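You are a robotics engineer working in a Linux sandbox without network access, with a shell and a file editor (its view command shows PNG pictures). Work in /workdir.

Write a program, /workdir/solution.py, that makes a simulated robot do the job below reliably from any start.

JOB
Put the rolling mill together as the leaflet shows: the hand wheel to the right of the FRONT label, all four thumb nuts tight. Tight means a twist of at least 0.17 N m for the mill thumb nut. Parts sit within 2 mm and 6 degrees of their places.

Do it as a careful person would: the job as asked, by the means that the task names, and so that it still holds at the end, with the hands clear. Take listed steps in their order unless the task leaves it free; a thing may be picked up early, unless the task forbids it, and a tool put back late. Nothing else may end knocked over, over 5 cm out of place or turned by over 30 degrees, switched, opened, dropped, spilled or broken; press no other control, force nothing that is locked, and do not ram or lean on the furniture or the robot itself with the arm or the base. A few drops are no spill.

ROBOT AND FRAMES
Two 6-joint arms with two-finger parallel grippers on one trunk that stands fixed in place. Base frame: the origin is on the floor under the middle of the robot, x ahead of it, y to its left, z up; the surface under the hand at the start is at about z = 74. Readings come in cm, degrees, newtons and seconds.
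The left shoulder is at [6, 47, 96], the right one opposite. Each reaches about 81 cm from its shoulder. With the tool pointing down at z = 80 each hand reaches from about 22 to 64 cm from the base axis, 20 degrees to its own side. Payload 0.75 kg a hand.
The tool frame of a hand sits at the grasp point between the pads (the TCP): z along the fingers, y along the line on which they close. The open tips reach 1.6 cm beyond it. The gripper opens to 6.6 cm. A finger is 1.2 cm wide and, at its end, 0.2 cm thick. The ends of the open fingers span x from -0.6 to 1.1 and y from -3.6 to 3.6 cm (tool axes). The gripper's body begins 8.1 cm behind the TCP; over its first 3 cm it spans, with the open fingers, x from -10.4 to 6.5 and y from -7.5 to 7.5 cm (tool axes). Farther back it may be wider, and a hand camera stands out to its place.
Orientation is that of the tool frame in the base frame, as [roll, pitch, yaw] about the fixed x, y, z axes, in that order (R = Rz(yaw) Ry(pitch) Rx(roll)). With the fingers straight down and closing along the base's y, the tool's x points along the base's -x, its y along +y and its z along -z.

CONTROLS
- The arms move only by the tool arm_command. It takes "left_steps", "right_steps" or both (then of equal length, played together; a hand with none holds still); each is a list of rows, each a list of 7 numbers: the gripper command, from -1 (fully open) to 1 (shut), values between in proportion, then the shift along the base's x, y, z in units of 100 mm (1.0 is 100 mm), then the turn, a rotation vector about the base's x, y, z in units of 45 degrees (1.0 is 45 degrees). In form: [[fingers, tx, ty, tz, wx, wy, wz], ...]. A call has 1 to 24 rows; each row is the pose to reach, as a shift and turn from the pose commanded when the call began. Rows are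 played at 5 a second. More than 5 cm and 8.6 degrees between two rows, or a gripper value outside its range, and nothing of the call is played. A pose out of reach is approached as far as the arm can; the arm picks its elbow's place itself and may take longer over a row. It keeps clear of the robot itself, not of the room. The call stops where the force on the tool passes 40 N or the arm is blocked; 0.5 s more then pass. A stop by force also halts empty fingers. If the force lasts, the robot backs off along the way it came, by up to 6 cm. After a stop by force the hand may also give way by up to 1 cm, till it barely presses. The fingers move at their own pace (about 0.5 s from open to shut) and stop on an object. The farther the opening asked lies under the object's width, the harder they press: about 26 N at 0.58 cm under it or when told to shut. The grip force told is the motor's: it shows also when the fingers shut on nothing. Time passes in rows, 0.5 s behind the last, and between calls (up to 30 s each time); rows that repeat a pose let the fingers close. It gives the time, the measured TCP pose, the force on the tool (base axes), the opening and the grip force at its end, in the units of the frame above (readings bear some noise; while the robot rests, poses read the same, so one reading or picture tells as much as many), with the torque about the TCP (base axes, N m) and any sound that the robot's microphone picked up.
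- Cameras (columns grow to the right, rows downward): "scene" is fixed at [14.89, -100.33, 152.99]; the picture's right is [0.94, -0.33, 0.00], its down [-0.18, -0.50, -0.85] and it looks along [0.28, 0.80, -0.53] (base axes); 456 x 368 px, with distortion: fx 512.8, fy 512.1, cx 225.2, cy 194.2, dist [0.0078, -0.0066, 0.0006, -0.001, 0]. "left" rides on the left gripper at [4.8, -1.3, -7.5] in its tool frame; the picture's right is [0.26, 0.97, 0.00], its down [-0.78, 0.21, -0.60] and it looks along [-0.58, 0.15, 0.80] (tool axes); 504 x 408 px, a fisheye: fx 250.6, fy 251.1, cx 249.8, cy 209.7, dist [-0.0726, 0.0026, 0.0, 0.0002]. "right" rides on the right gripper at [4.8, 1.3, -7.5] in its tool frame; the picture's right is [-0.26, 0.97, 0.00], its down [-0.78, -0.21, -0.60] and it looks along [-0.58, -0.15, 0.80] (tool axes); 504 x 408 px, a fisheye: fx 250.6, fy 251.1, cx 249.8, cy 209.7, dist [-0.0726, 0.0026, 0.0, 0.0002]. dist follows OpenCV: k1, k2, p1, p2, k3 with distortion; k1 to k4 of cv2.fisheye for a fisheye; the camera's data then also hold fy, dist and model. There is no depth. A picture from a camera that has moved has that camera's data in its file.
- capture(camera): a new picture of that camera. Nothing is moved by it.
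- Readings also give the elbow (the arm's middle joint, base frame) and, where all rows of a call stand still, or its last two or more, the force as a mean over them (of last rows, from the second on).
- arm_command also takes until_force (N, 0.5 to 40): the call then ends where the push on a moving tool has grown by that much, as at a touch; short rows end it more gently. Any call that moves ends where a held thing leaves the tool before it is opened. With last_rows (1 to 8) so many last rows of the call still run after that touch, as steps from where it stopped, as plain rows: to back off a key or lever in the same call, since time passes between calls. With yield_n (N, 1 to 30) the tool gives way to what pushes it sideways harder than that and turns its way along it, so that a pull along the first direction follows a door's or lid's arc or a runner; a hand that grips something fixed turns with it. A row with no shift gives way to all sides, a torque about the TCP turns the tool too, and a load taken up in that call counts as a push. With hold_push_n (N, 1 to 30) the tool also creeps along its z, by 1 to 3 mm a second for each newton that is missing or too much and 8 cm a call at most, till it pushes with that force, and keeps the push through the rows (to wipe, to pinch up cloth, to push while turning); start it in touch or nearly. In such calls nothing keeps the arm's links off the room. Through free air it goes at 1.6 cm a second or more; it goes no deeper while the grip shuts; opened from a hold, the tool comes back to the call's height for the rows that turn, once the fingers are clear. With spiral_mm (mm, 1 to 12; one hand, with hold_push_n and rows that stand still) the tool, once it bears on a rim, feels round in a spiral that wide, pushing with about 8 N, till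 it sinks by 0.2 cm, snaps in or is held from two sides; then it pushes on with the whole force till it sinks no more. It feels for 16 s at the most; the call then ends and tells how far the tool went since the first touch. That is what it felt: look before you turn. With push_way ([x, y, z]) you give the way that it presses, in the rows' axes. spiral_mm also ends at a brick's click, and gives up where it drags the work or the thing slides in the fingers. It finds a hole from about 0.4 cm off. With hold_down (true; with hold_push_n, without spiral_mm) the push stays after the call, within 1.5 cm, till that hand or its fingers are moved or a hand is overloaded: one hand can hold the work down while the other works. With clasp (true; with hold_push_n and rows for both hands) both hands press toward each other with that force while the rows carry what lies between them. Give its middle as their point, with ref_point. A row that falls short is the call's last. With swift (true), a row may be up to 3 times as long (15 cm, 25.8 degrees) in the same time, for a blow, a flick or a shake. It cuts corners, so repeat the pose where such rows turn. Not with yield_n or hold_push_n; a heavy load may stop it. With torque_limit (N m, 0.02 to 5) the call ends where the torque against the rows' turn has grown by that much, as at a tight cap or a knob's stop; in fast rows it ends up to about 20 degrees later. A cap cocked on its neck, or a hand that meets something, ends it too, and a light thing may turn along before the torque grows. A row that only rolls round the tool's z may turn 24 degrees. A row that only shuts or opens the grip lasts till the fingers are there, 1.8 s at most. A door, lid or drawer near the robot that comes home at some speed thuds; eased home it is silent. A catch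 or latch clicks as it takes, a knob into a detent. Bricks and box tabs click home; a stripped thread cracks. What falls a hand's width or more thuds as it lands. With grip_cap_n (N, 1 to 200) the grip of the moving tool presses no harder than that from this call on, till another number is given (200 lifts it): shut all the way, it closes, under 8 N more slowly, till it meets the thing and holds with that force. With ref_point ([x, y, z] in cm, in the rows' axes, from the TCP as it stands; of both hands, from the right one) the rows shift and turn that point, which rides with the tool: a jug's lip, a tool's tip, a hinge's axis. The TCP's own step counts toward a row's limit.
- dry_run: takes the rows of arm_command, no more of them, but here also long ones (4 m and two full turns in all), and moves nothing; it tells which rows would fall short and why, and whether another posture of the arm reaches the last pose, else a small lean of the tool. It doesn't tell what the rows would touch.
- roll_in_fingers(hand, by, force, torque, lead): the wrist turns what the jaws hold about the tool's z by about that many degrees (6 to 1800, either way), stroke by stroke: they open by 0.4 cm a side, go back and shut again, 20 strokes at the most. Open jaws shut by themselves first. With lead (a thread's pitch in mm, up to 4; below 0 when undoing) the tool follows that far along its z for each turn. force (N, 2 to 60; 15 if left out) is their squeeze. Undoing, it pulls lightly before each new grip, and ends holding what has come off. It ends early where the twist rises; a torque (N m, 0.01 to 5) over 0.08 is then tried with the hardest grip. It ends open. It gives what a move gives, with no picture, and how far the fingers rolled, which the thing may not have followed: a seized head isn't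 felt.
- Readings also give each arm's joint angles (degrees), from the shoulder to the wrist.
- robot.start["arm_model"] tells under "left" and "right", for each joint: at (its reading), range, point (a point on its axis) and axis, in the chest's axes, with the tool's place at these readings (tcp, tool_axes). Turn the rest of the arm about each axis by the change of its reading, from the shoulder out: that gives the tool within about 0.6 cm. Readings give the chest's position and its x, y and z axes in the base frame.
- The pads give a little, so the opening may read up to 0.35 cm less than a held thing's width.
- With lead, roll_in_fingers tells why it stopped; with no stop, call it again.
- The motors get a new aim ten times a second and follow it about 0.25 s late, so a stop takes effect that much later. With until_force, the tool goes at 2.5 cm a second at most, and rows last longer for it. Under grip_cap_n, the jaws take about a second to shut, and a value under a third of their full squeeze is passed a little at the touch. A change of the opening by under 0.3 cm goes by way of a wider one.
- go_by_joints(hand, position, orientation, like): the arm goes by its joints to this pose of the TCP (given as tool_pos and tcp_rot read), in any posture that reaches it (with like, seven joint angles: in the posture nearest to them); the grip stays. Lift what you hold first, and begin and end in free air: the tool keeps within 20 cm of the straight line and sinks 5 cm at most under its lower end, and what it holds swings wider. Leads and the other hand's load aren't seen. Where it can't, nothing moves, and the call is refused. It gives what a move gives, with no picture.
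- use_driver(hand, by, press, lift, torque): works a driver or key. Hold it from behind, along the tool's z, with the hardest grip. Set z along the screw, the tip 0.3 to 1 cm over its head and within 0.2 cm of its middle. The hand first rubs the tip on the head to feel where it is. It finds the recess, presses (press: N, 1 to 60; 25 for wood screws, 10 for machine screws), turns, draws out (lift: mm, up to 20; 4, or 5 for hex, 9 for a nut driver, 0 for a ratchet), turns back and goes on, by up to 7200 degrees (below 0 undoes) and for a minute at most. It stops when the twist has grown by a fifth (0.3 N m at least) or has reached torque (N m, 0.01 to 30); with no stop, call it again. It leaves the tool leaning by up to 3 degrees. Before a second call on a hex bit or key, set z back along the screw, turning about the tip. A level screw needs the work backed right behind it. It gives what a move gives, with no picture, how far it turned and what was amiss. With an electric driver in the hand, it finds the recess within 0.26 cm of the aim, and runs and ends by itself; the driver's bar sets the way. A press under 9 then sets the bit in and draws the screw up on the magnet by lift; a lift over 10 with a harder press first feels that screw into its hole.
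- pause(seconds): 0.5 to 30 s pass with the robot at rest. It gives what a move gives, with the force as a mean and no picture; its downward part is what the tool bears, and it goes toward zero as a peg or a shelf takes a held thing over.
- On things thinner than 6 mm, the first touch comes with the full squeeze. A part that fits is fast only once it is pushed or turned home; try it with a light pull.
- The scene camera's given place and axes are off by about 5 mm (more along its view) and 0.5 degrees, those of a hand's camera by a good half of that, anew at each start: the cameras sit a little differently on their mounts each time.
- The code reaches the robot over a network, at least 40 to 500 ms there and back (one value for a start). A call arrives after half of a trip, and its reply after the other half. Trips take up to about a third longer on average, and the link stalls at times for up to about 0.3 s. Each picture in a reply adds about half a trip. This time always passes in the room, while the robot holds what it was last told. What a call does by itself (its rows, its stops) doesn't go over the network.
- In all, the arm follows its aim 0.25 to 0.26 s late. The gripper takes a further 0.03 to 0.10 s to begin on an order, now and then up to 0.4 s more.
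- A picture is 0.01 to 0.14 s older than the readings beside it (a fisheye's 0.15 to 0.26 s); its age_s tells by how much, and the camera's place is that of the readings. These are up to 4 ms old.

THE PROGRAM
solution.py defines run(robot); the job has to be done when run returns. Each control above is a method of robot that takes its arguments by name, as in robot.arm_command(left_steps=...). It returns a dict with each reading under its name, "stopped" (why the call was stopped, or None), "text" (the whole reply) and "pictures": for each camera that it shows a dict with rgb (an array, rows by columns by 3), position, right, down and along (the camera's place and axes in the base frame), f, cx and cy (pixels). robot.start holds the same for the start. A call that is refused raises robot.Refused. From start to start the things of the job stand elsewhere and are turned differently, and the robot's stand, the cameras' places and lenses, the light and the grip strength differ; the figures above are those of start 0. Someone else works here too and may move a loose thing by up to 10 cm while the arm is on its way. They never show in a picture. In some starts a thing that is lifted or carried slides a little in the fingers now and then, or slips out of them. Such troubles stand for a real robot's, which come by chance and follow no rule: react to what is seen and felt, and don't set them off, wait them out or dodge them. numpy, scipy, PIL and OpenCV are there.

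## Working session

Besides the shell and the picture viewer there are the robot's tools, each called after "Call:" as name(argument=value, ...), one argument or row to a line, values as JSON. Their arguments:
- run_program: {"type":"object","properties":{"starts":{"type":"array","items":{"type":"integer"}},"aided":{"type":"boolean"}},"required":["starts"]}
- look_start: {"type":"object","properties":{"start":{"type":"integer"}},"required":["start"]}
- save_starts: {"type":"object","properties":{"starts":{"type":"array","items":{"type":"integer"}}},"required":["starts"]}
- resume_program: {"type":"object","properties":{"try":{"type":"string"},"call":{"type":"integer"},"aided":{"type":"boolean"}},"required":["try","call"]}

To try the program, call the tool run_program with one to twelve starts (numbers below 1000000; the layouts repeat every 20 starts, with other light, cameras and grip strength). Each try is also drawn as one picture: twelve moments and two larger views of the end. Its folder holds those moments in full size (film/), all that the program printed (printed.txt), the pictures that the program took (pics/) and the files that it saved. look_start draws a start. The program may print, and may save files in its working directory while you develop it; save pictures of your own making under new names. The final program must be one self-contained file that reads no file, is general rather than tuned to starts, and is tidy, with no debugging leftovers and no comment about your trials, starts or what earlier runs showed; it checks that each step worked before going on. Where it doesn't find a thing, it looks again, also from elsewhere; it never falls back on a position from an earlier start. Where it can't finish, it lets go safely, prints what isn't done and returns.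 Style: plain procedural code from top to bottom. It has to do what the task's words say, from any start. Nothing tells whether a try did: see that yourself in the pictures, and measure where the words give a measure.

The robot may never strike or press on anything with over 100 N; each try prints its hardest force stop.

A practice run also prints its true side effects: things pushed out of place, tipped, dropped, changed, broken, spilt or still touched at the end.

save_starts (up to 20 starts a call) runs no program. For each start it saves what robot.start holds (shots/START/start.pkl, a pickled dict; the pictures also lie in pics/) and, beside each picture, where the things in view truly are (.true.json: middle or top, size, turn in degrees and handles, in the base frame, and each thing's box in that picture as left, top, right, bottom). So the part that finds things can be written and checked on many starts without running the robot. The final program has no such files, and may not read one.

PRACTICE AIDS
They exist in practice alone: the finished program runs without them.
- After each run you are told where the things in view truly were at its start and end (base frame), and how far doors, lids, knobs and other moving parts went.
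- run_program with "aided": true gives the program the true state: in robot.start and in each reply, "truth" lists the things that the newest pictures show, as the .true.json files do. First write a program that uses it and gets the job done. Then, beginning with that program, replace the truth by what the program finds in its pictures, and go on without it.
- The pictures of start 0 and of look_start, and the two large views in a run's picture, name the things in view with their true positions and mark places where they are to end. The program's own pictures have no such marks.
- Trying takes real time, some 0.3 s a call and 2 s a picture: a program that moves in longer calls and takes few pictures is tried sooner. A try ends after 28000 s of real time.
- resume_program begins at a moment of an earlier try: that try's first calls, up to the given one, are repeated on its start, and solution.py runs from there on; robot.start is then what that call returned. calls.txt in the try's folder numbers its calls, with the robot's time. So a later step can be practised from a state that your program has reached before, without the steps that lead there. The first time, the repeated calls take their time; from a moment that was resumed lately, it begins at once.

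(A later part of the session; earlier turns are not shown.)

```bash
cd /workdir; cat src/order.txt; wc -l src/*.py; ls
```

```text
p1_geometry p2_shapes p2c_parts p3a_view p3_fit p4_eye p5_motion p6_room p7_sight p8_find p9_plan x2
    25 src/cam.py
    46 src/dev.py
    44 src/ex.py
    67 src/fcal.py
    52 src/kin.py
    28 src/live.py
   146 src/p1_geometry.py
    92 src/p2_shapes.py
    60 src/p2b_dev.py
   109 src/p2c_parts.py
   156 src/p3_fit.py
    22 src/p3a_dev.py
    52 src/p3a_view.py
    49 src/p4_eye.py
   170 src/p5_motion.py
    72 src/p6_room.py
    55 src/p7_sight.py
   250 src/p8_find.py
   184 src/p9_plan.py
     7 src/show.py
    17 src/t1.py
    18 src/t10.py
    31 src/t11.py
    15 src/t12.py
     7 src/t13.py
    12 src/t14.py
    10 src/t15.py
    26 src/t16.py
    10 src/t2.py
    27 src/t3.py
    24 src/t4.py
    24 src/t5.py
     8 src/t6.py
    15 src/t7.py
     6 src/t8.py
    28 src/t9.py
    25 src/truth.py
    22 src/vw.py
    90 src/x1.py
     5 src/x2.py
  2106 total
ck
pics
runs
shots
solution.py
src
start0
v
```

```bash
cd /workdir/src; cat p1_geometry.py p2_shapes.py p2c_parts.py
```

```text
"""Assembles the rolling mill. Lengths are in cm, angles in radians unless named otherwise.

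A pose is a 4 x 4 matrix. The mill's own frame has its origin under the middle of the base plate,
x from the FRONT label to the back and y along the rollers, away from the hand wheel.
"""
import functools
import itertools

import cv2
import numpy as np
from scipy.optimize import least_squares, minimize
from scipy.spatial import ConvexHull, cKDTree
from scipy.spatial.transform import Rotation

# ---------------------------------------------------------------- geometry and kinematics

DEG = np.pi / 180
X, Y, Z = np.eye(3)
SIDE = {'left': -1.0, 'right': 1.0}
OTHER = {'left': 'right', 'right': 'left'}
SHOULDER = {'left': np.array([6.0, 47.0, 96.0]), 'right': np.array([6.0, -47.0, 96.0])}
UPPER_ARM, FOREARM, HAND, CRANK = 30.58, 29.98, 19.98, 11.31 * DEG
JOINT_LOW = np.array([-100, -60, 30, -110, 14, -160]) * DEG
JOINT_HIGH = np.array([100, 68.5, 150, 110, 118, 160]) * DEG
AIM_LOW = np.array([-170, -100, 18, -170, 6, -172]) * DEG
AIM_HIGH = np.array([170, 69.5, 170, 170, 124, 172]) * DEG


def unit(v):
    return v / (np.linalg.norm(v, axis=-1, keepdims=True) + 1e-12)


def length(v):
    return np.linalg.norm(v, axis=-1)


def turn(w):
    """Rotation matrix of a rotation vector."""
    return cv2.Rodrigues(np.array(w, float))[0]


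def turn_of(R):
    return Rotation.from_matrix(R).as_rotvec()


def turn_onto(a, b):
    """Shortest rotation that takes direction a to direction b."""
    axis = np.cross(a, b)
    return turn(unit(axis) * np.arctan2(length(axis), np.dot(a, b)))


def pose(p=(0, 0, 0), R=np.eye(3)):
    T = np.eye(4)
    T[:3, :3], T[:3, 3] = R, p
    return T


def spun(w):
    return pose(R=turn(w))


def inv(T):
    return pose(-T[:3, :3].T @ T[:3, 3], T[:3, :3].T)


def apply(T, points):
    return np.asarray(points, float) @ T[:3, :3].T + T[:3, 3]


def raised(T, height):
    return pose(height * Z) @ T


def step_of(T):
    return np.r_[T[:3, 3], turn_of(T[:3, :3])]


def stepped(T, step):
    return T @ pose(step[:3], turn(step[3:]))


def heading(v):
    return np.arctan2(v[..., 1], v[..., 0])


def tilt_of(T):
    return np.arccos(np.clip(T[..., 2, 2], -1, 1))


def links(hand, q):
    """Elbow, wrist, the six joint axes and the tool pose at the joint angles q."""
    side, R, axes = SIDE[hand], np.eye(3), []
    for axis, angle in zip((side * Z, Y, Y, side * Z, Y, side * Z), q):
        axes.append(R @ axis)
        R = R @ turn(axis * angle)
        if len(axes) == 2:
            elbow = SHOULDER[hand] + UPPER_ARM * R @ turn(Y * CRANK)[:, 2]
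    wrist = elbow + FOREARM * side * axes[3]
    return elbow, wrist, np.array(axes), pose(wrist + HAND * R[:, 2], R)


def forward(hand, q):
    return links(hand, q)[3]


def joints_for(hand, T):
    """Joint angles, elbow up, for a tool pose or an array of them. Out of reach the elbow comes out almost straight."""
    w = T[..., :3, 3] - HAND * T[..., :3, 2] - SHOULDER[hand]
    c = np.clip((length(w) ** 2 - UPPER_ARM ** 2 - FOREARM ** 2) / (2 * UPPER_ARM * FOREARM), -1, 0.975)
    waist, bend = heading(w), np.arccos(c)
    rise = np.arctan2(length(w[..., :2]), w[..., 2]) - np.arctan2(FOREARM * np.sin(bend), UPPER_ARM + FOREARM * c)
    forearm = Rotation.from_euler('ZY', np.stack([waist, rise + bend], -1)).as_matrix()
    M = forearm.swapaxes(-1, -2) @ T[..., :3, :3]
    return np.stack([SIDE[hand] * waist, rise - CRANK, bend + CRANK, SIDE[hand] * heading(M[..., 2]),
                     tilt_of(M), SIDE[hand] * np.arctan2(M[..., 2, 1], -M[..., 2, 0])], -1)


def project(lens, points):
    """Pixels of points given in a camera's axes."""
    x, y, z = points[..., 0], points[..., 1], points[..., 2]
    k = lens['dist']
    if lens['model'] == 'fisheye':
        r = np.hypot(x, y) + 1e-9
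        a = np.arctan2(r, z)
        s = a * (1 + a * a * (k[0] + a * a * (k[1] + a * a * (k[2] + a * a * k[3])))) / r
    else:
        z = np.maximum(z, 1.0)
        rr = np.minimum((x * x + y * y) / (z * z), 1.5)
        s = (1 + rr * (k[0] + rr * k[1])) / z
    return np.stack([lens['f'] * s * x + lens['cx'], lens['fy'] * s * y + lens['cy']], -1)


def rays(lens, pixels):
    """Unit directions, in a camera's axes, through pixels."""
    pixels = np.asarray(pixels, float)
    x, y = (pixels[..., 0] - lens['cx']) / lens['f'], (pixels[..., 1] - lens['cy']) / lens['fy']
    k = lens['dist']
    a = d = np.hypot(x, y) + 1e-9
    for _ in range(10):
        aa = np.minimum(a * a, 2.5)
        a = d / (1 + aa * (k[0] + aa * (k[1] + (aa * (k[2] + aa * k[3]) if lens['model'] == 'fisheye' else 0))))
    if lens['model'] != 'fisheye':
        a = np.arctan(a)
    return np.stack([np.sin(a) * x / d, np.sin(a) * y / d, np.cos(a)], -1)


# ---------------------------------------------------------------- shapes of the parts
# A shape is a table of edge samples and a list of convex solids, each given by its corners.
# Columns of a sample: core point, tangent, the two face normals, rounding radius, paint.

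GREEN, BLUE, BRONZE, BRASS, RED, IRON, STEEL, ANY = range(8)


def samples(points, tangents, first, second, rounding, paint):
    points, tangents, first, second = np.broadcast_arrays(points, tangents, first, second)
    inset = (first + second) / (1 + np.sum(first * second, -1, keepdims=True))
    return np.c_[points - rounding * inset, tangents, first, second, np.tile([rounding, paint], (len(points), 1))]


def edge(a, b, first, second, rounding, paint, spacing=0.22):
    a, b = np.array(a, float), np.array(b, float)
    count = max(1, round(length(b - a) / spacing - 0.513))
    along = (np.arange(count)[:, None] + 0.75) / (count + 0.5)
    return samples(a + along * (b - a), unit(b - a), first, second, rounding, paint)


def ring(x, y, z, radius, facing, rounding, paint, bore=False):
    """Rim of a round end face that looks up (facing 1) or down (-1), or of a bore in it."""
    a = np.linspace(0, 2 * np.pi, max(12, round(26.1 * radius)), endpoint=False)
    out = np.c_[np.cos(a), np.sin(a), 0 * a]
    return samples(radius * out + [x, y, z], np.cross(Z, out), facing * Z, -out if bore else out, rounding, paint)


def barrel(x, y, low, high, radius, paint):
    """The two outlines of an upright cylinder."""
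    return np.vstack([edge((x, y, a), (x, y, b), 0 * Z, 0 * Z, radius, paint) for a, b in ((low, high), (high, low))])


def outline(corners, z, facing, rounding, paint, spacing=0.22):
    """Rim of a level face along corners that run counterclockwise."""
    corners = np.c_[corners, np.full(len(corners), z)]
    return np.vstack([edge(a, b, facing * Z, unit(np.cross(b - a, Z)), rounding, paint, spacing)
                      for a, b in zip(corners, corners[1:])])


def uprights(corners, low, high, rounding, paint, spacing=0.22):
    """The upright edges at the convex corners of a counterclockwise polygon."""
    corners = np.c_[corners, np.zeros(len(corners))]
    out = unit(np.cross(np.roll(corners, -1, 0) - corners, Z))
    return np.vstack([edge(c + low * Z, c + high * Z, m, n, rounding, paint, spacing)
                      for c, m, n in zip(corners, np.roll(out, 1, 0), out) if np.cross(m, n)[2] > 0.1])


def plate(corners, low, high, rounding, paint, spacing=0.22):
    closed = np.vstack([corners, corners[:1]])
    return np.vstack([outline(closed, high, 1, rounding, paint, spacing),
                      outline(closed, low, -1, rounding, paint, spacing),
                      uprights(corners, low, high, rounding, paint, spacing)])


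def moved(T, table):
    R = T[:3, :3].T
    return np.c_[apply(T, table[:, :3]), table[:, 3:6] @ R, table[:, 6:9] @ R, table[:, 9:12] @ R, table[:, 12:]]


def oblong(xs, ys):
    return np.array([(min(xs), min(ys)), (max(xs), min(ys)), (max(xs), max(ys)), (min(xs), max(ys))])


def letter_h(x, y, notch_x, notch_y):
    half = np.array([(x, -y), (x, -notch_y), (notch_x, -notch_y), (notch_x, notch_y), (x, notch_y), (x, y)])
    return np.vstack([half, -half])


def box(xs, ys, zs):
    return np.array([(x, y, z) for x in xs for y in ys for z in zs], float)


def drum(x, y, low, high, radius):
    return np.array([(x + radius * np.cos(a), y + radius * np.sin(a), z)
                     for a in np.linspace(0, 2 * np.pi, 6 if radius < 0.5 else 12, endpoint=False) for z in (low, high)])


def faces_of(corners):
    return np.unique(ConvexHull(corners).equations.round(4), axis=0)


def cloud_of(solids):
    """Points spread over solids, for collision checks."""
    shares = np.linspace(0, 1, 13)[:, None, None, None]
    points = np.vstack([(shares * s + (1 - shares) * s[:, None]).reshape(-1, 3) for s in solids])
    points = points[np.argsort(-length(points))]
    return points[np.unique(np.round(points / 0.6), axis=0, return_index=True)[1]]


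def shape(edges, solids):
    return {'edges': np.vstack(edges), 'solids': solids, 'faces': [faces_of(s) for s in solids],
            'corners': np.vstack(solids), 'cloud': cloud_of(solids)}


CORNERS = ((1, -1), (1, 1), (-1, -1), (-1, 1))
STUDS = [(4.3 * i, 4.2 * j) for i, j in CORNERS]
POST_TOP, STUD_TOP = 10.5, 12.7
TABLE, BOARD = 74.0, 74.8
BOARD_SPAN = np.array([(-19.3, 12.8), (-30.0, 30.0)])


def frame_shape():
    edges = [plate(oblong((-6.25, 6.25), (-7.5, 7.5)), 0, 1.2, 0.25, GREEN, 0.6)]
    solids = [box((-6.25, 6.25), (-7.5, 7.5), (0, 1.2))]
    for (i, j), stud in zip(CORNERS, STUDS):
        xs, ys = (1.4 * i, 5.3 * i), (3.3 * j, 5.1 * j)
        post = oblong(xs, ys)
        rising = uprights(post, 1.2, POST_TOP, 0.08, GREEN, 0.5)
        edges += [outline(np.vstack([post, post[:1]]), POST_TOP, 1, 0.08, GREEN, 0.3),
                  rising[(abs(rising[:, 0]) > 3) | (rising[:, 2] > 3.7)],
                  edge((-1.4, ys[i > 0], 3.3), (1.4, ys[i > 0], 3.3), Z, i * j * Y, 0.08, GREEN, 0.4),
                  barrel(*stud, POST_TOP, STUD_TOP, 0.28, STEEL), ring(*stud, STUD_TOP, 0.28, 1, 0.08, STEEL)]
        solids += [box(xs, ys, (0, POST_TOP)), drum(*stud, POST_TOP, STUD_TOP, 0.28)]
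    return shape(edges, solids + [box((-1.4, 1.4), (3.3 * j, 5.1 * j), (0, 3.3)) for j in (-1, 1)])


def block_shape(paint, height, grooves):
    """A bearing block, grooved in its top (1), its bottom (-1) or both."""
    top, plan, groove = height / 2, letter_h(1.67, 1.235, 1.3, 0.95), 0.735
    edges = [uprights(plan, -top, top, 0.01, paint)]
    for facing in (1, -1):
        if facing in grooves:
            land = np.vstack([(groove, -1.235), plan[:6], (groove, 1.235), (groove, -1.235)])
            a = np.linspace(0.2, np.pi - 0.2, 9)
            out = np.c_[np.cos(a), 0 * a, -facing * np.sin(a)]
            for s in (1, -1):
                edges += [outline(s * land, facing * top, facing, 0.01, paint),
                          samples(groove * out + [0, 1.235 * s, facing * top], np.cross(Y, out), s * Y, -out, 0.01, paint)]
        else:
            edges.append(outline(np.vstack([plan, plan[:1]]), facing * top, facing, 0.01, paint))
    solids = [box((-groove, groove), (-1.235, 1.235), [f * (top - groove * (f in grooves)) for f in (-1, 1)])]
    solids += [box((s * groove, s * 1.3), (-1.235, 1.235), (-top, top)) for s in (1, -1)]
    return shape(edges, solids + [box((1.3 * i, 1.67 * i), (0.95 * j, 1.235 * j), (-top, top)) for i, j in CORNERS])


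def rod(T, low, high, radius, rounding, paint):
    """Edges and solid of a cylinder along the z axis of T."""
    edges = [barrel(0, 0, low, high, radius, paint), ring(0, 0, high, radius, 1, rounding, paint),
             ring(0, 0, low, radius, -1, rounding, paint)]
    return moved(T, np.vstack(edges)), apply(T, drum(0, 0, low, high, radius))


def roller_shape(with_wheel):
    steps = [(-6.8 if with_wheel else -5.8, 5.8, 0.7, 0.1, STEEL), (-2.88, 2.88, 1.5, 0.15, STEEL)]
    steps += [(-7.56, -6.48, 2.8, 0.1, RED)] * with_wheel
    return shape(*zip(*[rod(spun(-90 * DEG * X), *step) for step in steps]))


def cog(teeth, low):
    """Edges and solids of a toothed disc."""
    root, tip = 0.15 * teeth - 0.3, 0.15 * teeth + 0.25
    tooth = [(root, -0.32, 0), (tip, -0.09, 0), (tip, 0.09, 0), (root, 0.32, 0)]
    rim = np.vstack([apply(spun(Z * 2 * np.pi * k / teeth), tooth)[:, :2] for k in range(teeth)])
    bars = [np.array([(*s * p, z) for p in rim[k:k + 4] for s in (1, -1) for z in (low, low + 0.8)])
            for k in range(0, 2 * teeth, 4)]
    return [plate(rim, low, low + 0.8, 0.02, IRON, 0.3)], [drum(0, 0, low, low + 0.8, root)] + bars


def gear_shape():
    edges, solids = cog(16, -1.0)
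    edges += [ring(0, 0, 1.0, 1.0, 1, 0.04, ANY), barrel(0, 0, -0.2, 1.0, 1.0, ANY), ring(0, 0, -0.2, 1.0, 1, 0, ANY),
              ring(0, 0, 1.0, 0.41, 1, 0, ANY, bore=True)]
    return shape(edges, solids + [drum(0, 0, -0.2, 1.0, 1.0)])


def handle_shape():
    edges, solids = cog(12, -2.4)
    bar_edges, bar = rod(pose(1.56 * Z, turn(90 * DEG * Y)), -3.4, 3.4, 0.535, 0.2, RED)
    edges += [ring(0, 0, 2.4, 0.8, 1, 0.2, IRON), barrel(0, 0, -1.6, 2.4, 0.8, IRON), bar_edges]
    return shape(edges, solids + [drum(0, 0, -1.6, 2.4, 0.8), bar])


def yoke_shape():
    edges = [plate(letter_h(5.4, 5.4, 1.49, 3.02), -1.35, -0.65, 0.01, GREEN, 0.4)]
    edges += [ring(*stud, -0.65, 0.355, 1, 0, ANY, bore=True) for stud in STUDS]
    solids = [box((-1.49, 1.49), (-5.4, 5.4), (-1.35, -0.65))]
    solids += [box((-5.4, 5.4), (3.02 * j, 5.4 * j), (-1.35, -0.65)) for j in (1, -1)]
    for y in (-4.2, 0, 4.2):
        edges += [ring(0, y, -0.44, 0.89, 1, 0.02, STEEL), barrel(0, y, -0.44, 1.28, 0.34, STEEL),
                  ring(0, y, 1.28, 0.34, 1, 0.12, STEEL)]
        solids += [drum(0, y, -0.65, -0.44, 0.89), drum(0, y, -0.44, 1.28, 0.34)]
    return shape(edges, solids)


def nut_shape():
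    head_edges, head = rod(pose(), -0.2, 0.7, 1.2, 0.08, BRASS)
    edges = [head_edges, ring(0, 0, 0.7, 0.302, 1, 0, ANY, bore=True), ring(0, 0, -0.7, 0.75, -1, 0.03, BRASS)]
    return shape(edges, [head, drum(0, 0, -0.7, -0.2, 0.75)])


def board_shape():
    """The rests for the rollers and the yoke, which stand on the board around the frame's own place."""
    rests = [box((-1.0, 11.2), (y - 0.8, y + 0.8), (0, 3.3)) for y in (16.7, 25.5)]
    rests += [box((2.5, 8.5), (y - 0.8, y + 0.8), (0, 1.0)) for y in (-15.7, -24.2)]
    return shape([plate(oblong(*BOARD_SPAN), TABLE - BOARD, 0, 0.02, ANY, 2.0)], rests)


SHAPES = {'board': board_shape(), 'frame': frame_shape(), 'bronze': block_shape(BRONZE, 1.56, (1,)),
          'wheel': roller_shape(True), 'double': block_shape(BRASS, 3.06, (1, -1)), 'roller': roller_shape(False),
          'cap': block_shape(BLUE, 2.35, (-1,)), 'yoke': yoke_shape(), 'nut': nut_shape(), 'gear': gear_shape(),
          'handle': handle_shape()}
```

```bash
cd /workdir/src; cat p5_motion.py p6_room.py p9_plan.py
```

```text
# ---------------------------------------------------------------- moving the arms
# Joint angles are those of the motors. Poses are true ones, with each arm's own errors taken out.
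# A joint comes to rest off its aim by a lag, which depends on the way it last went and is learnt on the go.

TIPS = np.array([0.37, 0.0, 1.4])
OPEN = 6.6
FIRST_LAGS = np.array([[0.3, 1.6, 1.1, 0.1, 0.1, 0.3], [-0.3, 0.2, 0.1, -0.1, 0.0, -0.3]]) * DEG
state = {}
arms = {}
parts = []


class Trouble(Exception):
    """A step did not work."""


def read_pose(hand):
    reading = state['reading']
    return pose(reading[hand + '_tool_pos'], Rotation.from_euler('xyz', reading[hand + '_tcp_rot'], True).as_matrix())


def joints(hand):
    return joints_for(hand, read_pose(hand))


def tool_at(hand, q):
    return pose(arms[hand]['error'][6:]) @ forward(hand, q + arms[hand]['error'][:6])


def joints_at(hand, T):
    return joints_for(hand, pose(-arms[hand]['error'][6:]) @ T) - arms[hand]['error'][:6]


def tool(hand):
    return tool_at(hand, joints(hand))


def gap_of(hand):
    return state['reading'][hand + '_finger_gap']


def within_limits(q, spare=0.0):
    return np.all((q > JOINT_LOW + spare * DEG) & (q < JOINT_HIGH - spare * DEG), -1)


def hanging(hand, position, lean=0.0, spin=0.0):
    """A tool pose that points down, leaning away from the shoulder and spun about itself by so many degrees."""
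    outward = turn(Z * heading(position - SHOULDER[hand]))
    return pose(position, outward @ turn(Y * (180 - lean) * DEG) @ turn(Z * spin * DEG))


def play(hand, aims, **options):
    """Sends joint aims, one a row. Tells whether all were played."""
    arm = arms[hand]
    for first in range(0, len(aims), 24):
        start, batch = forward(hand, arm['aim']), np.clip(aims[first:first + 24], AIM_LOW, AIM_HIGH)
        rows = [[1 - 2 * arm['gap'] / OPEN, *(T - start)[:3, 3] / 10, *turn_of(T[:3, :3] @ start[:3, :3].T) / (45 * DEG)]
                for T in (forward(hand, q) for q in batch)]
        state['reading'] = state['robot'].arm_command(**{hand + '_steps': np.array(rows).tolist()}, **options)
        arm['aim'] = batch[-1]
        if state['reading']['stopped']:
            lose_aim(hand)
            return False
    return True


def lose_aim(hand):
    """Notes that the robot has changed the commanded pose by itself."""
    arms[hand].update(aim=joints(hand), sure=False)


def regain_aim(hand):
    """In free air, commands a known pose again."""
    arm = arms[hand]
    if not arm['sure']:
        aim = np.clip(joints(hand) - arm['lags'].mean(0), AIM_LOW, AIM_HIGH)
        T = forward(hand, aim)
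        try:
            state['reading'] = state['robot'].go_by_joints(
                hand=hand, position=T[:3, 3].tolist(), like=np.insert(aim / DEG, 2, 0).tolist(),
                orientation=Rotation.from_matrix(T[:3, :3]).as_euler('xyz', True).tolist())
        except state['robot'].Refused:
            return
        arm.update(aim=aim, sure=not state['reading']['stopped'])


def rows_between(hand, a, b, pace):
    """Joint aims from a to b that move the tool by at most pace a row."""
    count = 1
    while True:
        aims = np.linspace(a, b, count + 1)
        poses = [forward(hand, q) for q in aims]
        steps = np.array([step_of(inv(S) @ T) for S, T in zip(poses, poses[1:])])
        excess = max(length(steps[:, :3]).max() / pace, length(steps[:, 3:]).max() / (8.2 * DEG))
        if excess <= 1:
            return list(aims[1:])
        count = int(count * excess) + 1


def follow(hand, path, pace=4.0, free=True):
    """Moves through joint angles, aiming past each joint's lag. In free air the lags are learnt."""
    arm = arms[hand]
    back, ahead = arm['lags']
    last, aims = joints(hand), [arm['aim']]
    for q in path:
        way = np.sign(q - last) * (abs(q - last) > 0.02 * DEG)
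        aim = q - 0.5 * (back * (1 - way) + ahead * (1 + way))
        aims += rows_between(hand, aims[-1], np.clip(aim, AIM_LOW, AIM_HIGH), pace)
        last = q
    while abs(aims[-1] - aims[-2])[:5].max() > 1.0 * DEG:
        aims.insert(-1, 0.4 * aims[-2] + 0.6 * aims[-1])
    done = play(hand, aims[1:])
    if free and not done:
        raise Trouble('the arm was stopped on its way')
    if free:
        surprise = np.clip(joints(hand) - last, -0.6 * DEG, 0.6 * DEG)
        lags = arm['lags'] + surprise * (0.45 * abs(way) + 0.15 * np.array([-way, way]))
        width = FIRST_LAGS[0] - FIRST_LAGS[1]
        arm['lags'] = lags.mean(0) + np.outer([0.5, -0.5], np.clip(lags[0] - lags[1], 0.5 * width, 1.6 * width))
    return done


def line_of(hand, start, end, spacing=2.0):
    """Joint angles along the straight way between two tool poses."""
    step = step_of(inv(start) @ end)
    count = int(max(length(step[:3]) / spacing, length(step[3:]) / (8 * DEG))) + 1
    return [joints_at(hand, stepped(start, step * k / count)) for k in range(1, count + 1)]


def slide(hand, T, pace=2.5, free=True):
    return follow(hand, line_of(hand, tool(hand), T), pace, free)


def miss_of(hand, q, T, point):
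    """The shift of a point on the tool and the turn that are missing to the pose T, and how the joints make them."""
    S = tool_at(hand, q)
    elbow, wrist, axes, _ = links(hand, q + arms[hand]['error'][:6])
    levers = apply(S, point) - np.array([SHOULDER[hand], SHOULDER[hand], elbow, wrist, wrist, wrist])
    return (np.r_[apply(T, point) - apply(S, point), turn_of(T[:3, :3] @ S[:3, :3].T)],
            np.c_[np.cross(axes, levers), axes].T)


def trimmed(hand, q, T, point, moving=()):
    """Joint angles nearest to the pose T by the wrist and the given other joints, and what is still missing."""
    miss, rates = miss_of(hand, q, T, point)
    rates = rates * np.isin(np.arange(6), (*moving, 3, 4, 5))
    weights = 1 / np.array([0.02, 0.02, 0.15, DEG, DEG, 0.3 * DEG])
    step = np.linalg.lstsq(np.vstack([rates * weights[:, None], np.eye(6) / (15 * DEG)]),
                           np.r_[miss * weights, np.zeros(6)], rcond=None)[0]
    return q + step, miss - rates @ step


def settle(hand, T, point, across, height, tries=7):
    """Brings a point that rides with the tool to its place at T. The wrist sticks least and does what it can."""
    allowed = np.array([across, across, height, 1.3 * DEG, 1.3 * DEG, 0.8 * DEG])
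    for _ in range(tries):
        if np.all(abs(miss_of(hand, joints(hand), T, point)[0]) < allowed):
            return
        for moving in ((), (0,), (1,), (0, 1), (0, 1, 2)):
            q, rest = trimmed(hand, joints(hand), T, point, moving)
            if np.all(abs(rest) < 0.85 * allowed):
                break
        follow(hand, [q])


def set_gap(hand, gap, **options):
    arms[hand]['gap'] = gap
    return play(hand, [arms[hand]['aim']] * 2, **options)


# ---------------------------------------------------------------- keeping clear of things

def hand_solids(gap):
    """Fingers, gripper body and camera, with a little to spare, in the tool frame."""
    return finger_solids(gap) + [box((-10.4, 6.5), (-7.5, 7.5), (-22, -8.1)), box((3.3, 6.8), (-3, 3), (-9, -6.2))]


@functools.cache
def hand_faces(gap):
    return [faces_of(s) for s in hand_solids(gap)]


def nearest(points, faces):
    """Roughly the least distance from points to convex solids, negative inside."""
    planes = np.vstack(faces).astype(np.float32)
    first = np.cumsum([0] + [len(f) for f in faces[:-1]])
    return np.maximum.reduceat(planes[:, :3] @ points.T.astype(np.float32) + planes[:, 3:], first).min(initial=9.0)


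def obstacles(without=None):
    """Points on everything that stands on the bench."""
    standing = [part for part in parts if part is not without and not part['hand']]
    return np.vstack([np.zeros((0, 3))] + [apply(part['pose'], SHAPES[part['kind']]['cloud']) for part in standing])


def inside_board(points):
    """How far points lie inside the edge of the board, seen from above."""
    flat = apply(inv(state['home']), points)[..., :2]
    return np.minimum(flat - BOARD_SPAN[:, 0], BOARD_SPAN[:, 1] - flat).min(-1)


def floor_under(points):
    return np.where(inside_board(points) > -0.4, BOARD, TABLE)


def clearance(hand, q, gap, points):
    """Room between points and the hand and forearm at the joint angles q."""
    elbow, wrist, axes, T = links(hand, q + arms[hand]['error'][:6])
    points = points - arms[hand]['error'][6:]
    high = points[points[:, 2] > wrist[2] - 8]
    along = np.clip((high - elbow) @ unit(wrist - elbow), 0, FOREARM)
    forearm = length(high - elbow - np.outer(along, unit(wrist - elbow))).min(initial=13.0) - 4.0
    local = apply(inv(T), points)
    near = (local[:, 2] < 4) & (length(local[:, :2]) < np.where(local[:, 2] < -3.5, 16, 8))
    return min(forearm, nearest(local[near], hand_faces(round(gap, 1))))


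def travel(hand, T):
    """Goes up, across as low as is clear, and down to the tool pose T."""
    start, points, load = tool(hand), obstacles(), arms[hand]['load']

    def clear(q):
        S = tool_at(hand, q)
        if load and nearest(apply(inv(S @ load['grip']), points), SHAPES[load['kind']]['faces']) < 2.0:
            return False
        return clearance(hand, q, OPEN, points) > 2.0 and S[2, 3] > BOARD + 5

    for level in range(81, 103, 3):
        a, b = (raised(S, max(0, level - S[2, 3])) for S in (start, T))
        across = rows_between(hand, joints_at(hand, a), joints_at(hand, b), 2.5)
        if all(clear(q) for q in across[:-1]):
            break
    up, down = (line_of(hand, S, E, 3.5) if abs(S - E).max() > 0.1 else [] for S, E in ((start, a), (b, T)))
    follow(hand, up + across[-1:] + down)


def park(hand):
    T = hanging(hand, SHOULDER[hand] + [25, 3 * SIDE[hand], 3])
    if length((tool(hand) - T)[:3, 3]) > 4:
        travel(hand, T)


# ---------------------------------------------------------------- choosing grips
# A grip is the pose of the tool in a part's own axes. Where no one grip suits both the place where a part lies
# and its seat, the part is set down on the way and gripped anew, by either hand.

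PLAY = 1.5
REGRIP_COST = 4.0


def pinches(kind):
    """Where the fingertips may close on a part: point, closing direction, width, cost, and whether it will do to mount it."""
    def around(count):
        return [turn(Z * np.pi * k / count)[0] for k in range(count)]

    if kind in BLOCKS:
        solid = {'bronze': -0.25, 'double': 0.0, 'cap': 0.15}[kind] * Z
        square = [(solid, Y, 2.45, 0, True), (0.2 * Z, X, 3.35, 1, False)]
        return square + [(point, turn(25 * DEG * w) @ axis, width + 0.7, cost + 3, False)
                         for point, axis, width, cost, _ in square for w in np.vstack([np.eye(3), -np.eye(3)]) if not w @ axis]
    return {'wheel': [(-0.7 * Y, X, 3.0, 0, True)],
            'roller': [(0 * Y, X, 3.0, 0, True)],
            'yoke': [(-1.0 * Z, X, 3.0, 0, True)] + [(0.2 * Z, axis, 0.7, 5, False) for axis in around(6)],
            'nut': [(0.05 * Z, axis, 2.35, 0, True) for axis in around(8)],
            'gear': [(0.35 * Z, axis, 2.0, 0, True) for axis in around(8)],
            'handle': [(-0.7 * Z, turn(a * DEG * Z) @ Y, 1.6, abs(a) / 10, not a) for a in (0, -20, 20)],
            'frame': [(np.array([-4.3, y, 5.0]), Y, 1.8, 0, True) for y in (4.2, -4.2)]}[kind]


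@functools.cache
def grips_of(kind):
    """All grips on a part, with their widths, their costs and whether they will do to mount it."""
    rows = []
    for point, axis, width, cost, exact in pinches(kind):
        for closing, angle in itertools.product((axis, -axis), np.arange(0, 360, 5)):
            along = turn(closing * angle * DEG) @ unit(closing * closing[2] - Z)
            rows.append((pose(point, np.c_[np.cross(closing, along), closing, along]) @ pose(-TIPS), width, cost, exact))
    return [np.array(column) for column in zip(*rows)]


@functools.cache
def hand_corners():
    return np.vstack([hand_solids(3.5)[0][:4], hand_solids(3.5)[1][:4], *hand_solids(3.5)[4:]])


def reach_costs(hand, tools, easy_lean):
    """How awkward each of an array of tool poses is, leaving aside other things: infinitely so if out of reach."""
    costs = np.full(len(tools), np.inf)
    wrists = tools[:, :3, 3] - HAND * tools[:, :3, 2] - SHOULDER[hand]
    down = np.flatnonzero((tools[:, 2, 2] < -0.45) & (length(wrists) < 61.5))
    if len(down):
        T = tools[down]
        q, above = joints_at(hand, T), joints_at(hand, raised(T, 4))
        corners = hand_corners() @ T[:, :3, :3].swapaxes(1, 2) + T[:, None, :3, 3]
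        room = (corners[..., 2] - floor_under(corners)).min(1)
        cost = ((np.pi - tilt_of(T)) / (easy_lean * DEG)) ** 2 + 0.5 * (q[:, 5] / np.pi) ** 2 + 3 * np.maximum(0.35 - room, 0)
        cost += 1.5 * ~within_limits(q, np.array([5, 1, 8, 10, 8, 15]))
        costs[down] = np.where(within_limits(q) & within_limits(above, -3) & (room > 0), cost, np.inf)
    return costs


def crowding(hand, T, width, points):
    """What it costs that other things are near the open hand at T."""
    room = clearance(hand, joints_at(hand, T), width + PLAY, points)
    return 4 * max(0.6 - room, 0) if room > 0.1 else np.inf


def footprint(kind, T):
    return apply(T, SHAPES[kind]['cloud'])[:, :2]


def rests_for(part, rotations):
    """Free places on the board, or on the bench beside it, where a part can be set down."""
    corners = SHAPES[part['kind']]['corners']
    radius = length(corners[:, :2]).max()
    spots = apply(state['home'], [(x, y, 0) for x in np.arange(radius - 18.3, 10, 1.5) for y in np.arange(-28, 43, 1.5)])
    room = cKDTree(np.vstack([obstacles(part)[:, :2], state['lane']])).query(spots[:, :2])[0] - radius
    costs = 0.6 * np.maximum(4 - room, 0) + 0.02 * (length(spots - part['pose'][:3, 3]) + length(spots - state['work'][:3, 3]))
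    chosen = []
    for k in np.argsort(costs):
        if room[k] > 1.2 and abs(inside_board(spots[k])) > radius + 0.8 and all(length(spots[k] - spots[j]) > 4 for j in chosen):
            chosen.append(k)
    return [(pose((*spots[k, :2], floor_under(spots[k]) - (corners @ R[2]).min()), R), costs[k])
            for k in chosen[:40] for R in rotations]


def lyings(part):
    """The rotations in which to set a part down. One that has fallen over may need to lie on another side first."""
    sides = [np.eye(3)] + (FALLEN[:2] + [R.T for R in FALLEN] if tilt_of(part['pose']) > 50 * DEG else [])
    return [turn(Z * yaw * DEG) @ R for R in sides for yaw in np.arange(0, 360, 30)]


def plan(part, seats, aside=False):
    """The hand, the grip, its width and the pose to bring a part to next, and the seat if that pose is one of the seats.

    With aside, the part is only to be set down out of the frame's lane."""
    kind = part['kind']
    grips, widths, own, exact = grips_of(kind)
    hands, count = list(SIDE), len(grips)
    points = obstacles(part)
    later = np.vstack([points, apply(state['work'], SHAPES['frame']['cloud'])]) if aside else points

    def costs_at(T, easy_lean):
        return np.concatenate([reach_costs(hand, T @ grips, easy_lean) + own / 2 for hand in hands]).astype(np.float32)

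    def check(k):
        around = np.vstack([later if k else points, apply(places[k], SHAPES[kind]['cloud'])])
        for g in np.flatnonzero(costs[k] < np.inf):
            costs[k, g] += crowding(hands[g // count], places[k] @ grips[g % count], widths[g % count], around)
        checked.add(k)

    def cheapest():
        """The cost of the best chain of moves, its first grip and its first goal."""
        while True:
            choices, onward = [], np.where(np.isnan(extras), 0, np.inf).astype(np.float32)
            for _ in range(4):
                total = costs + onward[:, None]
                holding = total.min(0)
                choices.append((holding, total.argmin(0), (costs + holding).argmin(1)))
                onward = np.where(np.isnan(extras), np.inf, (costs + holding).min(1) + extras)
            totals = [(costs[0] + holding).min() for holding, _, _ in choices]
            moves = int(np.argmin(totals[aside:])) + aside
            chain = [0]
            for _, goals, best_grips in choices[moves::-1]:
                chain.append(goals[best_grips[chain[-1]]])
            if totals[moves] == np.inf or checked.issuperset(chain):
                return totals[moves], choices[moves][2][0], chain[1]
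            check(next(k for k in chain if k not in checked))

    places = [part['pose']] + [state['work'] @ seat for seat in seats]
    extras = np.float32([np.inf] + [np.nan] * len(seats))
    costs = np.array([costs_at(places[0], 35)] + [np.where(np.tile(exact, 2), costs_at(T, 10), np.inf) for T in places[1:]])
    checked = set(range(1, len(places))) if aside else set()
    cost, grip, goal = cheapest()
    if cost > REGRIP_COST + 1 + costs[0].min():
        rests = rests_for(part, lyings(part))
        places += [T for T, _ in rests]
        extras = np.float32(np.r_[extras, [REGRIP_COST + extra for _, extra in rests]])
        costs = np.vstack([costs] + [costs_at(T, 35) for T, _ in rests])
        cost, grip, goal = cheapest()
    note('plan', kind, brief(part['pose']), 'cost %.1f' % cost, hands[grip // count], 'seat' if goal <= len(seats) else brief(places[goal]), 'lean %.0f %.0f' % tuple(180 - tilt_of(places[k] @ grips[grip % count]) / DEG for k in (0, goal)), widths[grip % count], len(checked))  # dev
    if cost == np.inf:
        raise Trouble(f'there is no way to grip the {kind}')
    seat = seats[goal - 1] if goal <= len(seats) else None
    return hands[grip // count], grips[grip % count], widths[grip % count], places[goal], seat


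def lane_to(T):
    """The ground that the frame passes over on its way to T."""
    base = footprint('frame', parts[0]['pose'])[SHAPES['frame']['cloud'][:, 2] < 0.3]
    return np.vstack([base + share * (T - parts[0]['pose'])[:2, 3] for share in np.linspace(0, 1, 12)])


def work_place():
    """The nearest place on the board where a hand can come straight down on every stud of the frame."""
    fixed = cKDTree(np.vstack([footprint(p['kind'], p['pose']) for p in parts if p['kind'] in ('board', *ROLLERS)]))
    choices = []
    for x, y in itertools.product(np.arange(-14, 1), np.arange(-14, 15)):
        T = state['home'] @ pose((x, y, 0))
        studs = apply(T, np.insert(STUDS, 2, 0, 1))
        reach = min(length((studs - SHOULDER[hand])[:, :2]).max() for hand in SIDE)
        choices.append((5 * max(reach - 56.3, 0) + np.hypot(x, y), T))
    return next((T for _, T in sorted(choices, key=lambda c: c[0]) if fixed.query(lane_to(T))[0].min() > 1.8), state['home'])


def spins(position, count, axis=Z):
    return [pose(position, turn(axis * 2 * np.pi * k / count)) for k in range(count)]


def flips(seats):
    return seats + [seat @ spun(np.pi * X) for seat in seats]


# The steps of the leaflet: the part, the poses in the mill that are all the same to it, and the height over them
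# at which it first meets the mill. A nut's seat here is where its thread takes.
STEPS = ([('bronze', spins((0, y, 4.08), 2), 7.2) for y in (-4.2, 4.2)]
         + [('wheel', [seat for seat in spins((0, 0, 4.84), 72, Y) if seat[2, 2] > 0.6], 1.3)]
         + [('double', flips(spins((0, y, 6.4), 2)), 5.63) for y in (-4.2, 4.2)]
         + [('roller', [seat for seat in spins((0, 0, 7.92), 72, Y) if seat[2, 2] > 0.6], 1.3)]
         + [('cap', spins((0, y, 9.12), 2), 2.55) for y in (-4.2, 4.2)]
         + [('yoke', spins((0, 0, 11.85), 2), 2.2)]
         + [('nut', spins((*stud, 12.75), 16), 0.65) for stud in STUDS]
         + [('gear', [seat @ spun(Z * np.pi / 16) for seat in spins((0, y, 12.4), 16)], 1.75) for y in (-4.2, 4.2)]
         + [('handle', spins((0, 0, 13.8), 12), 1.75)])
```

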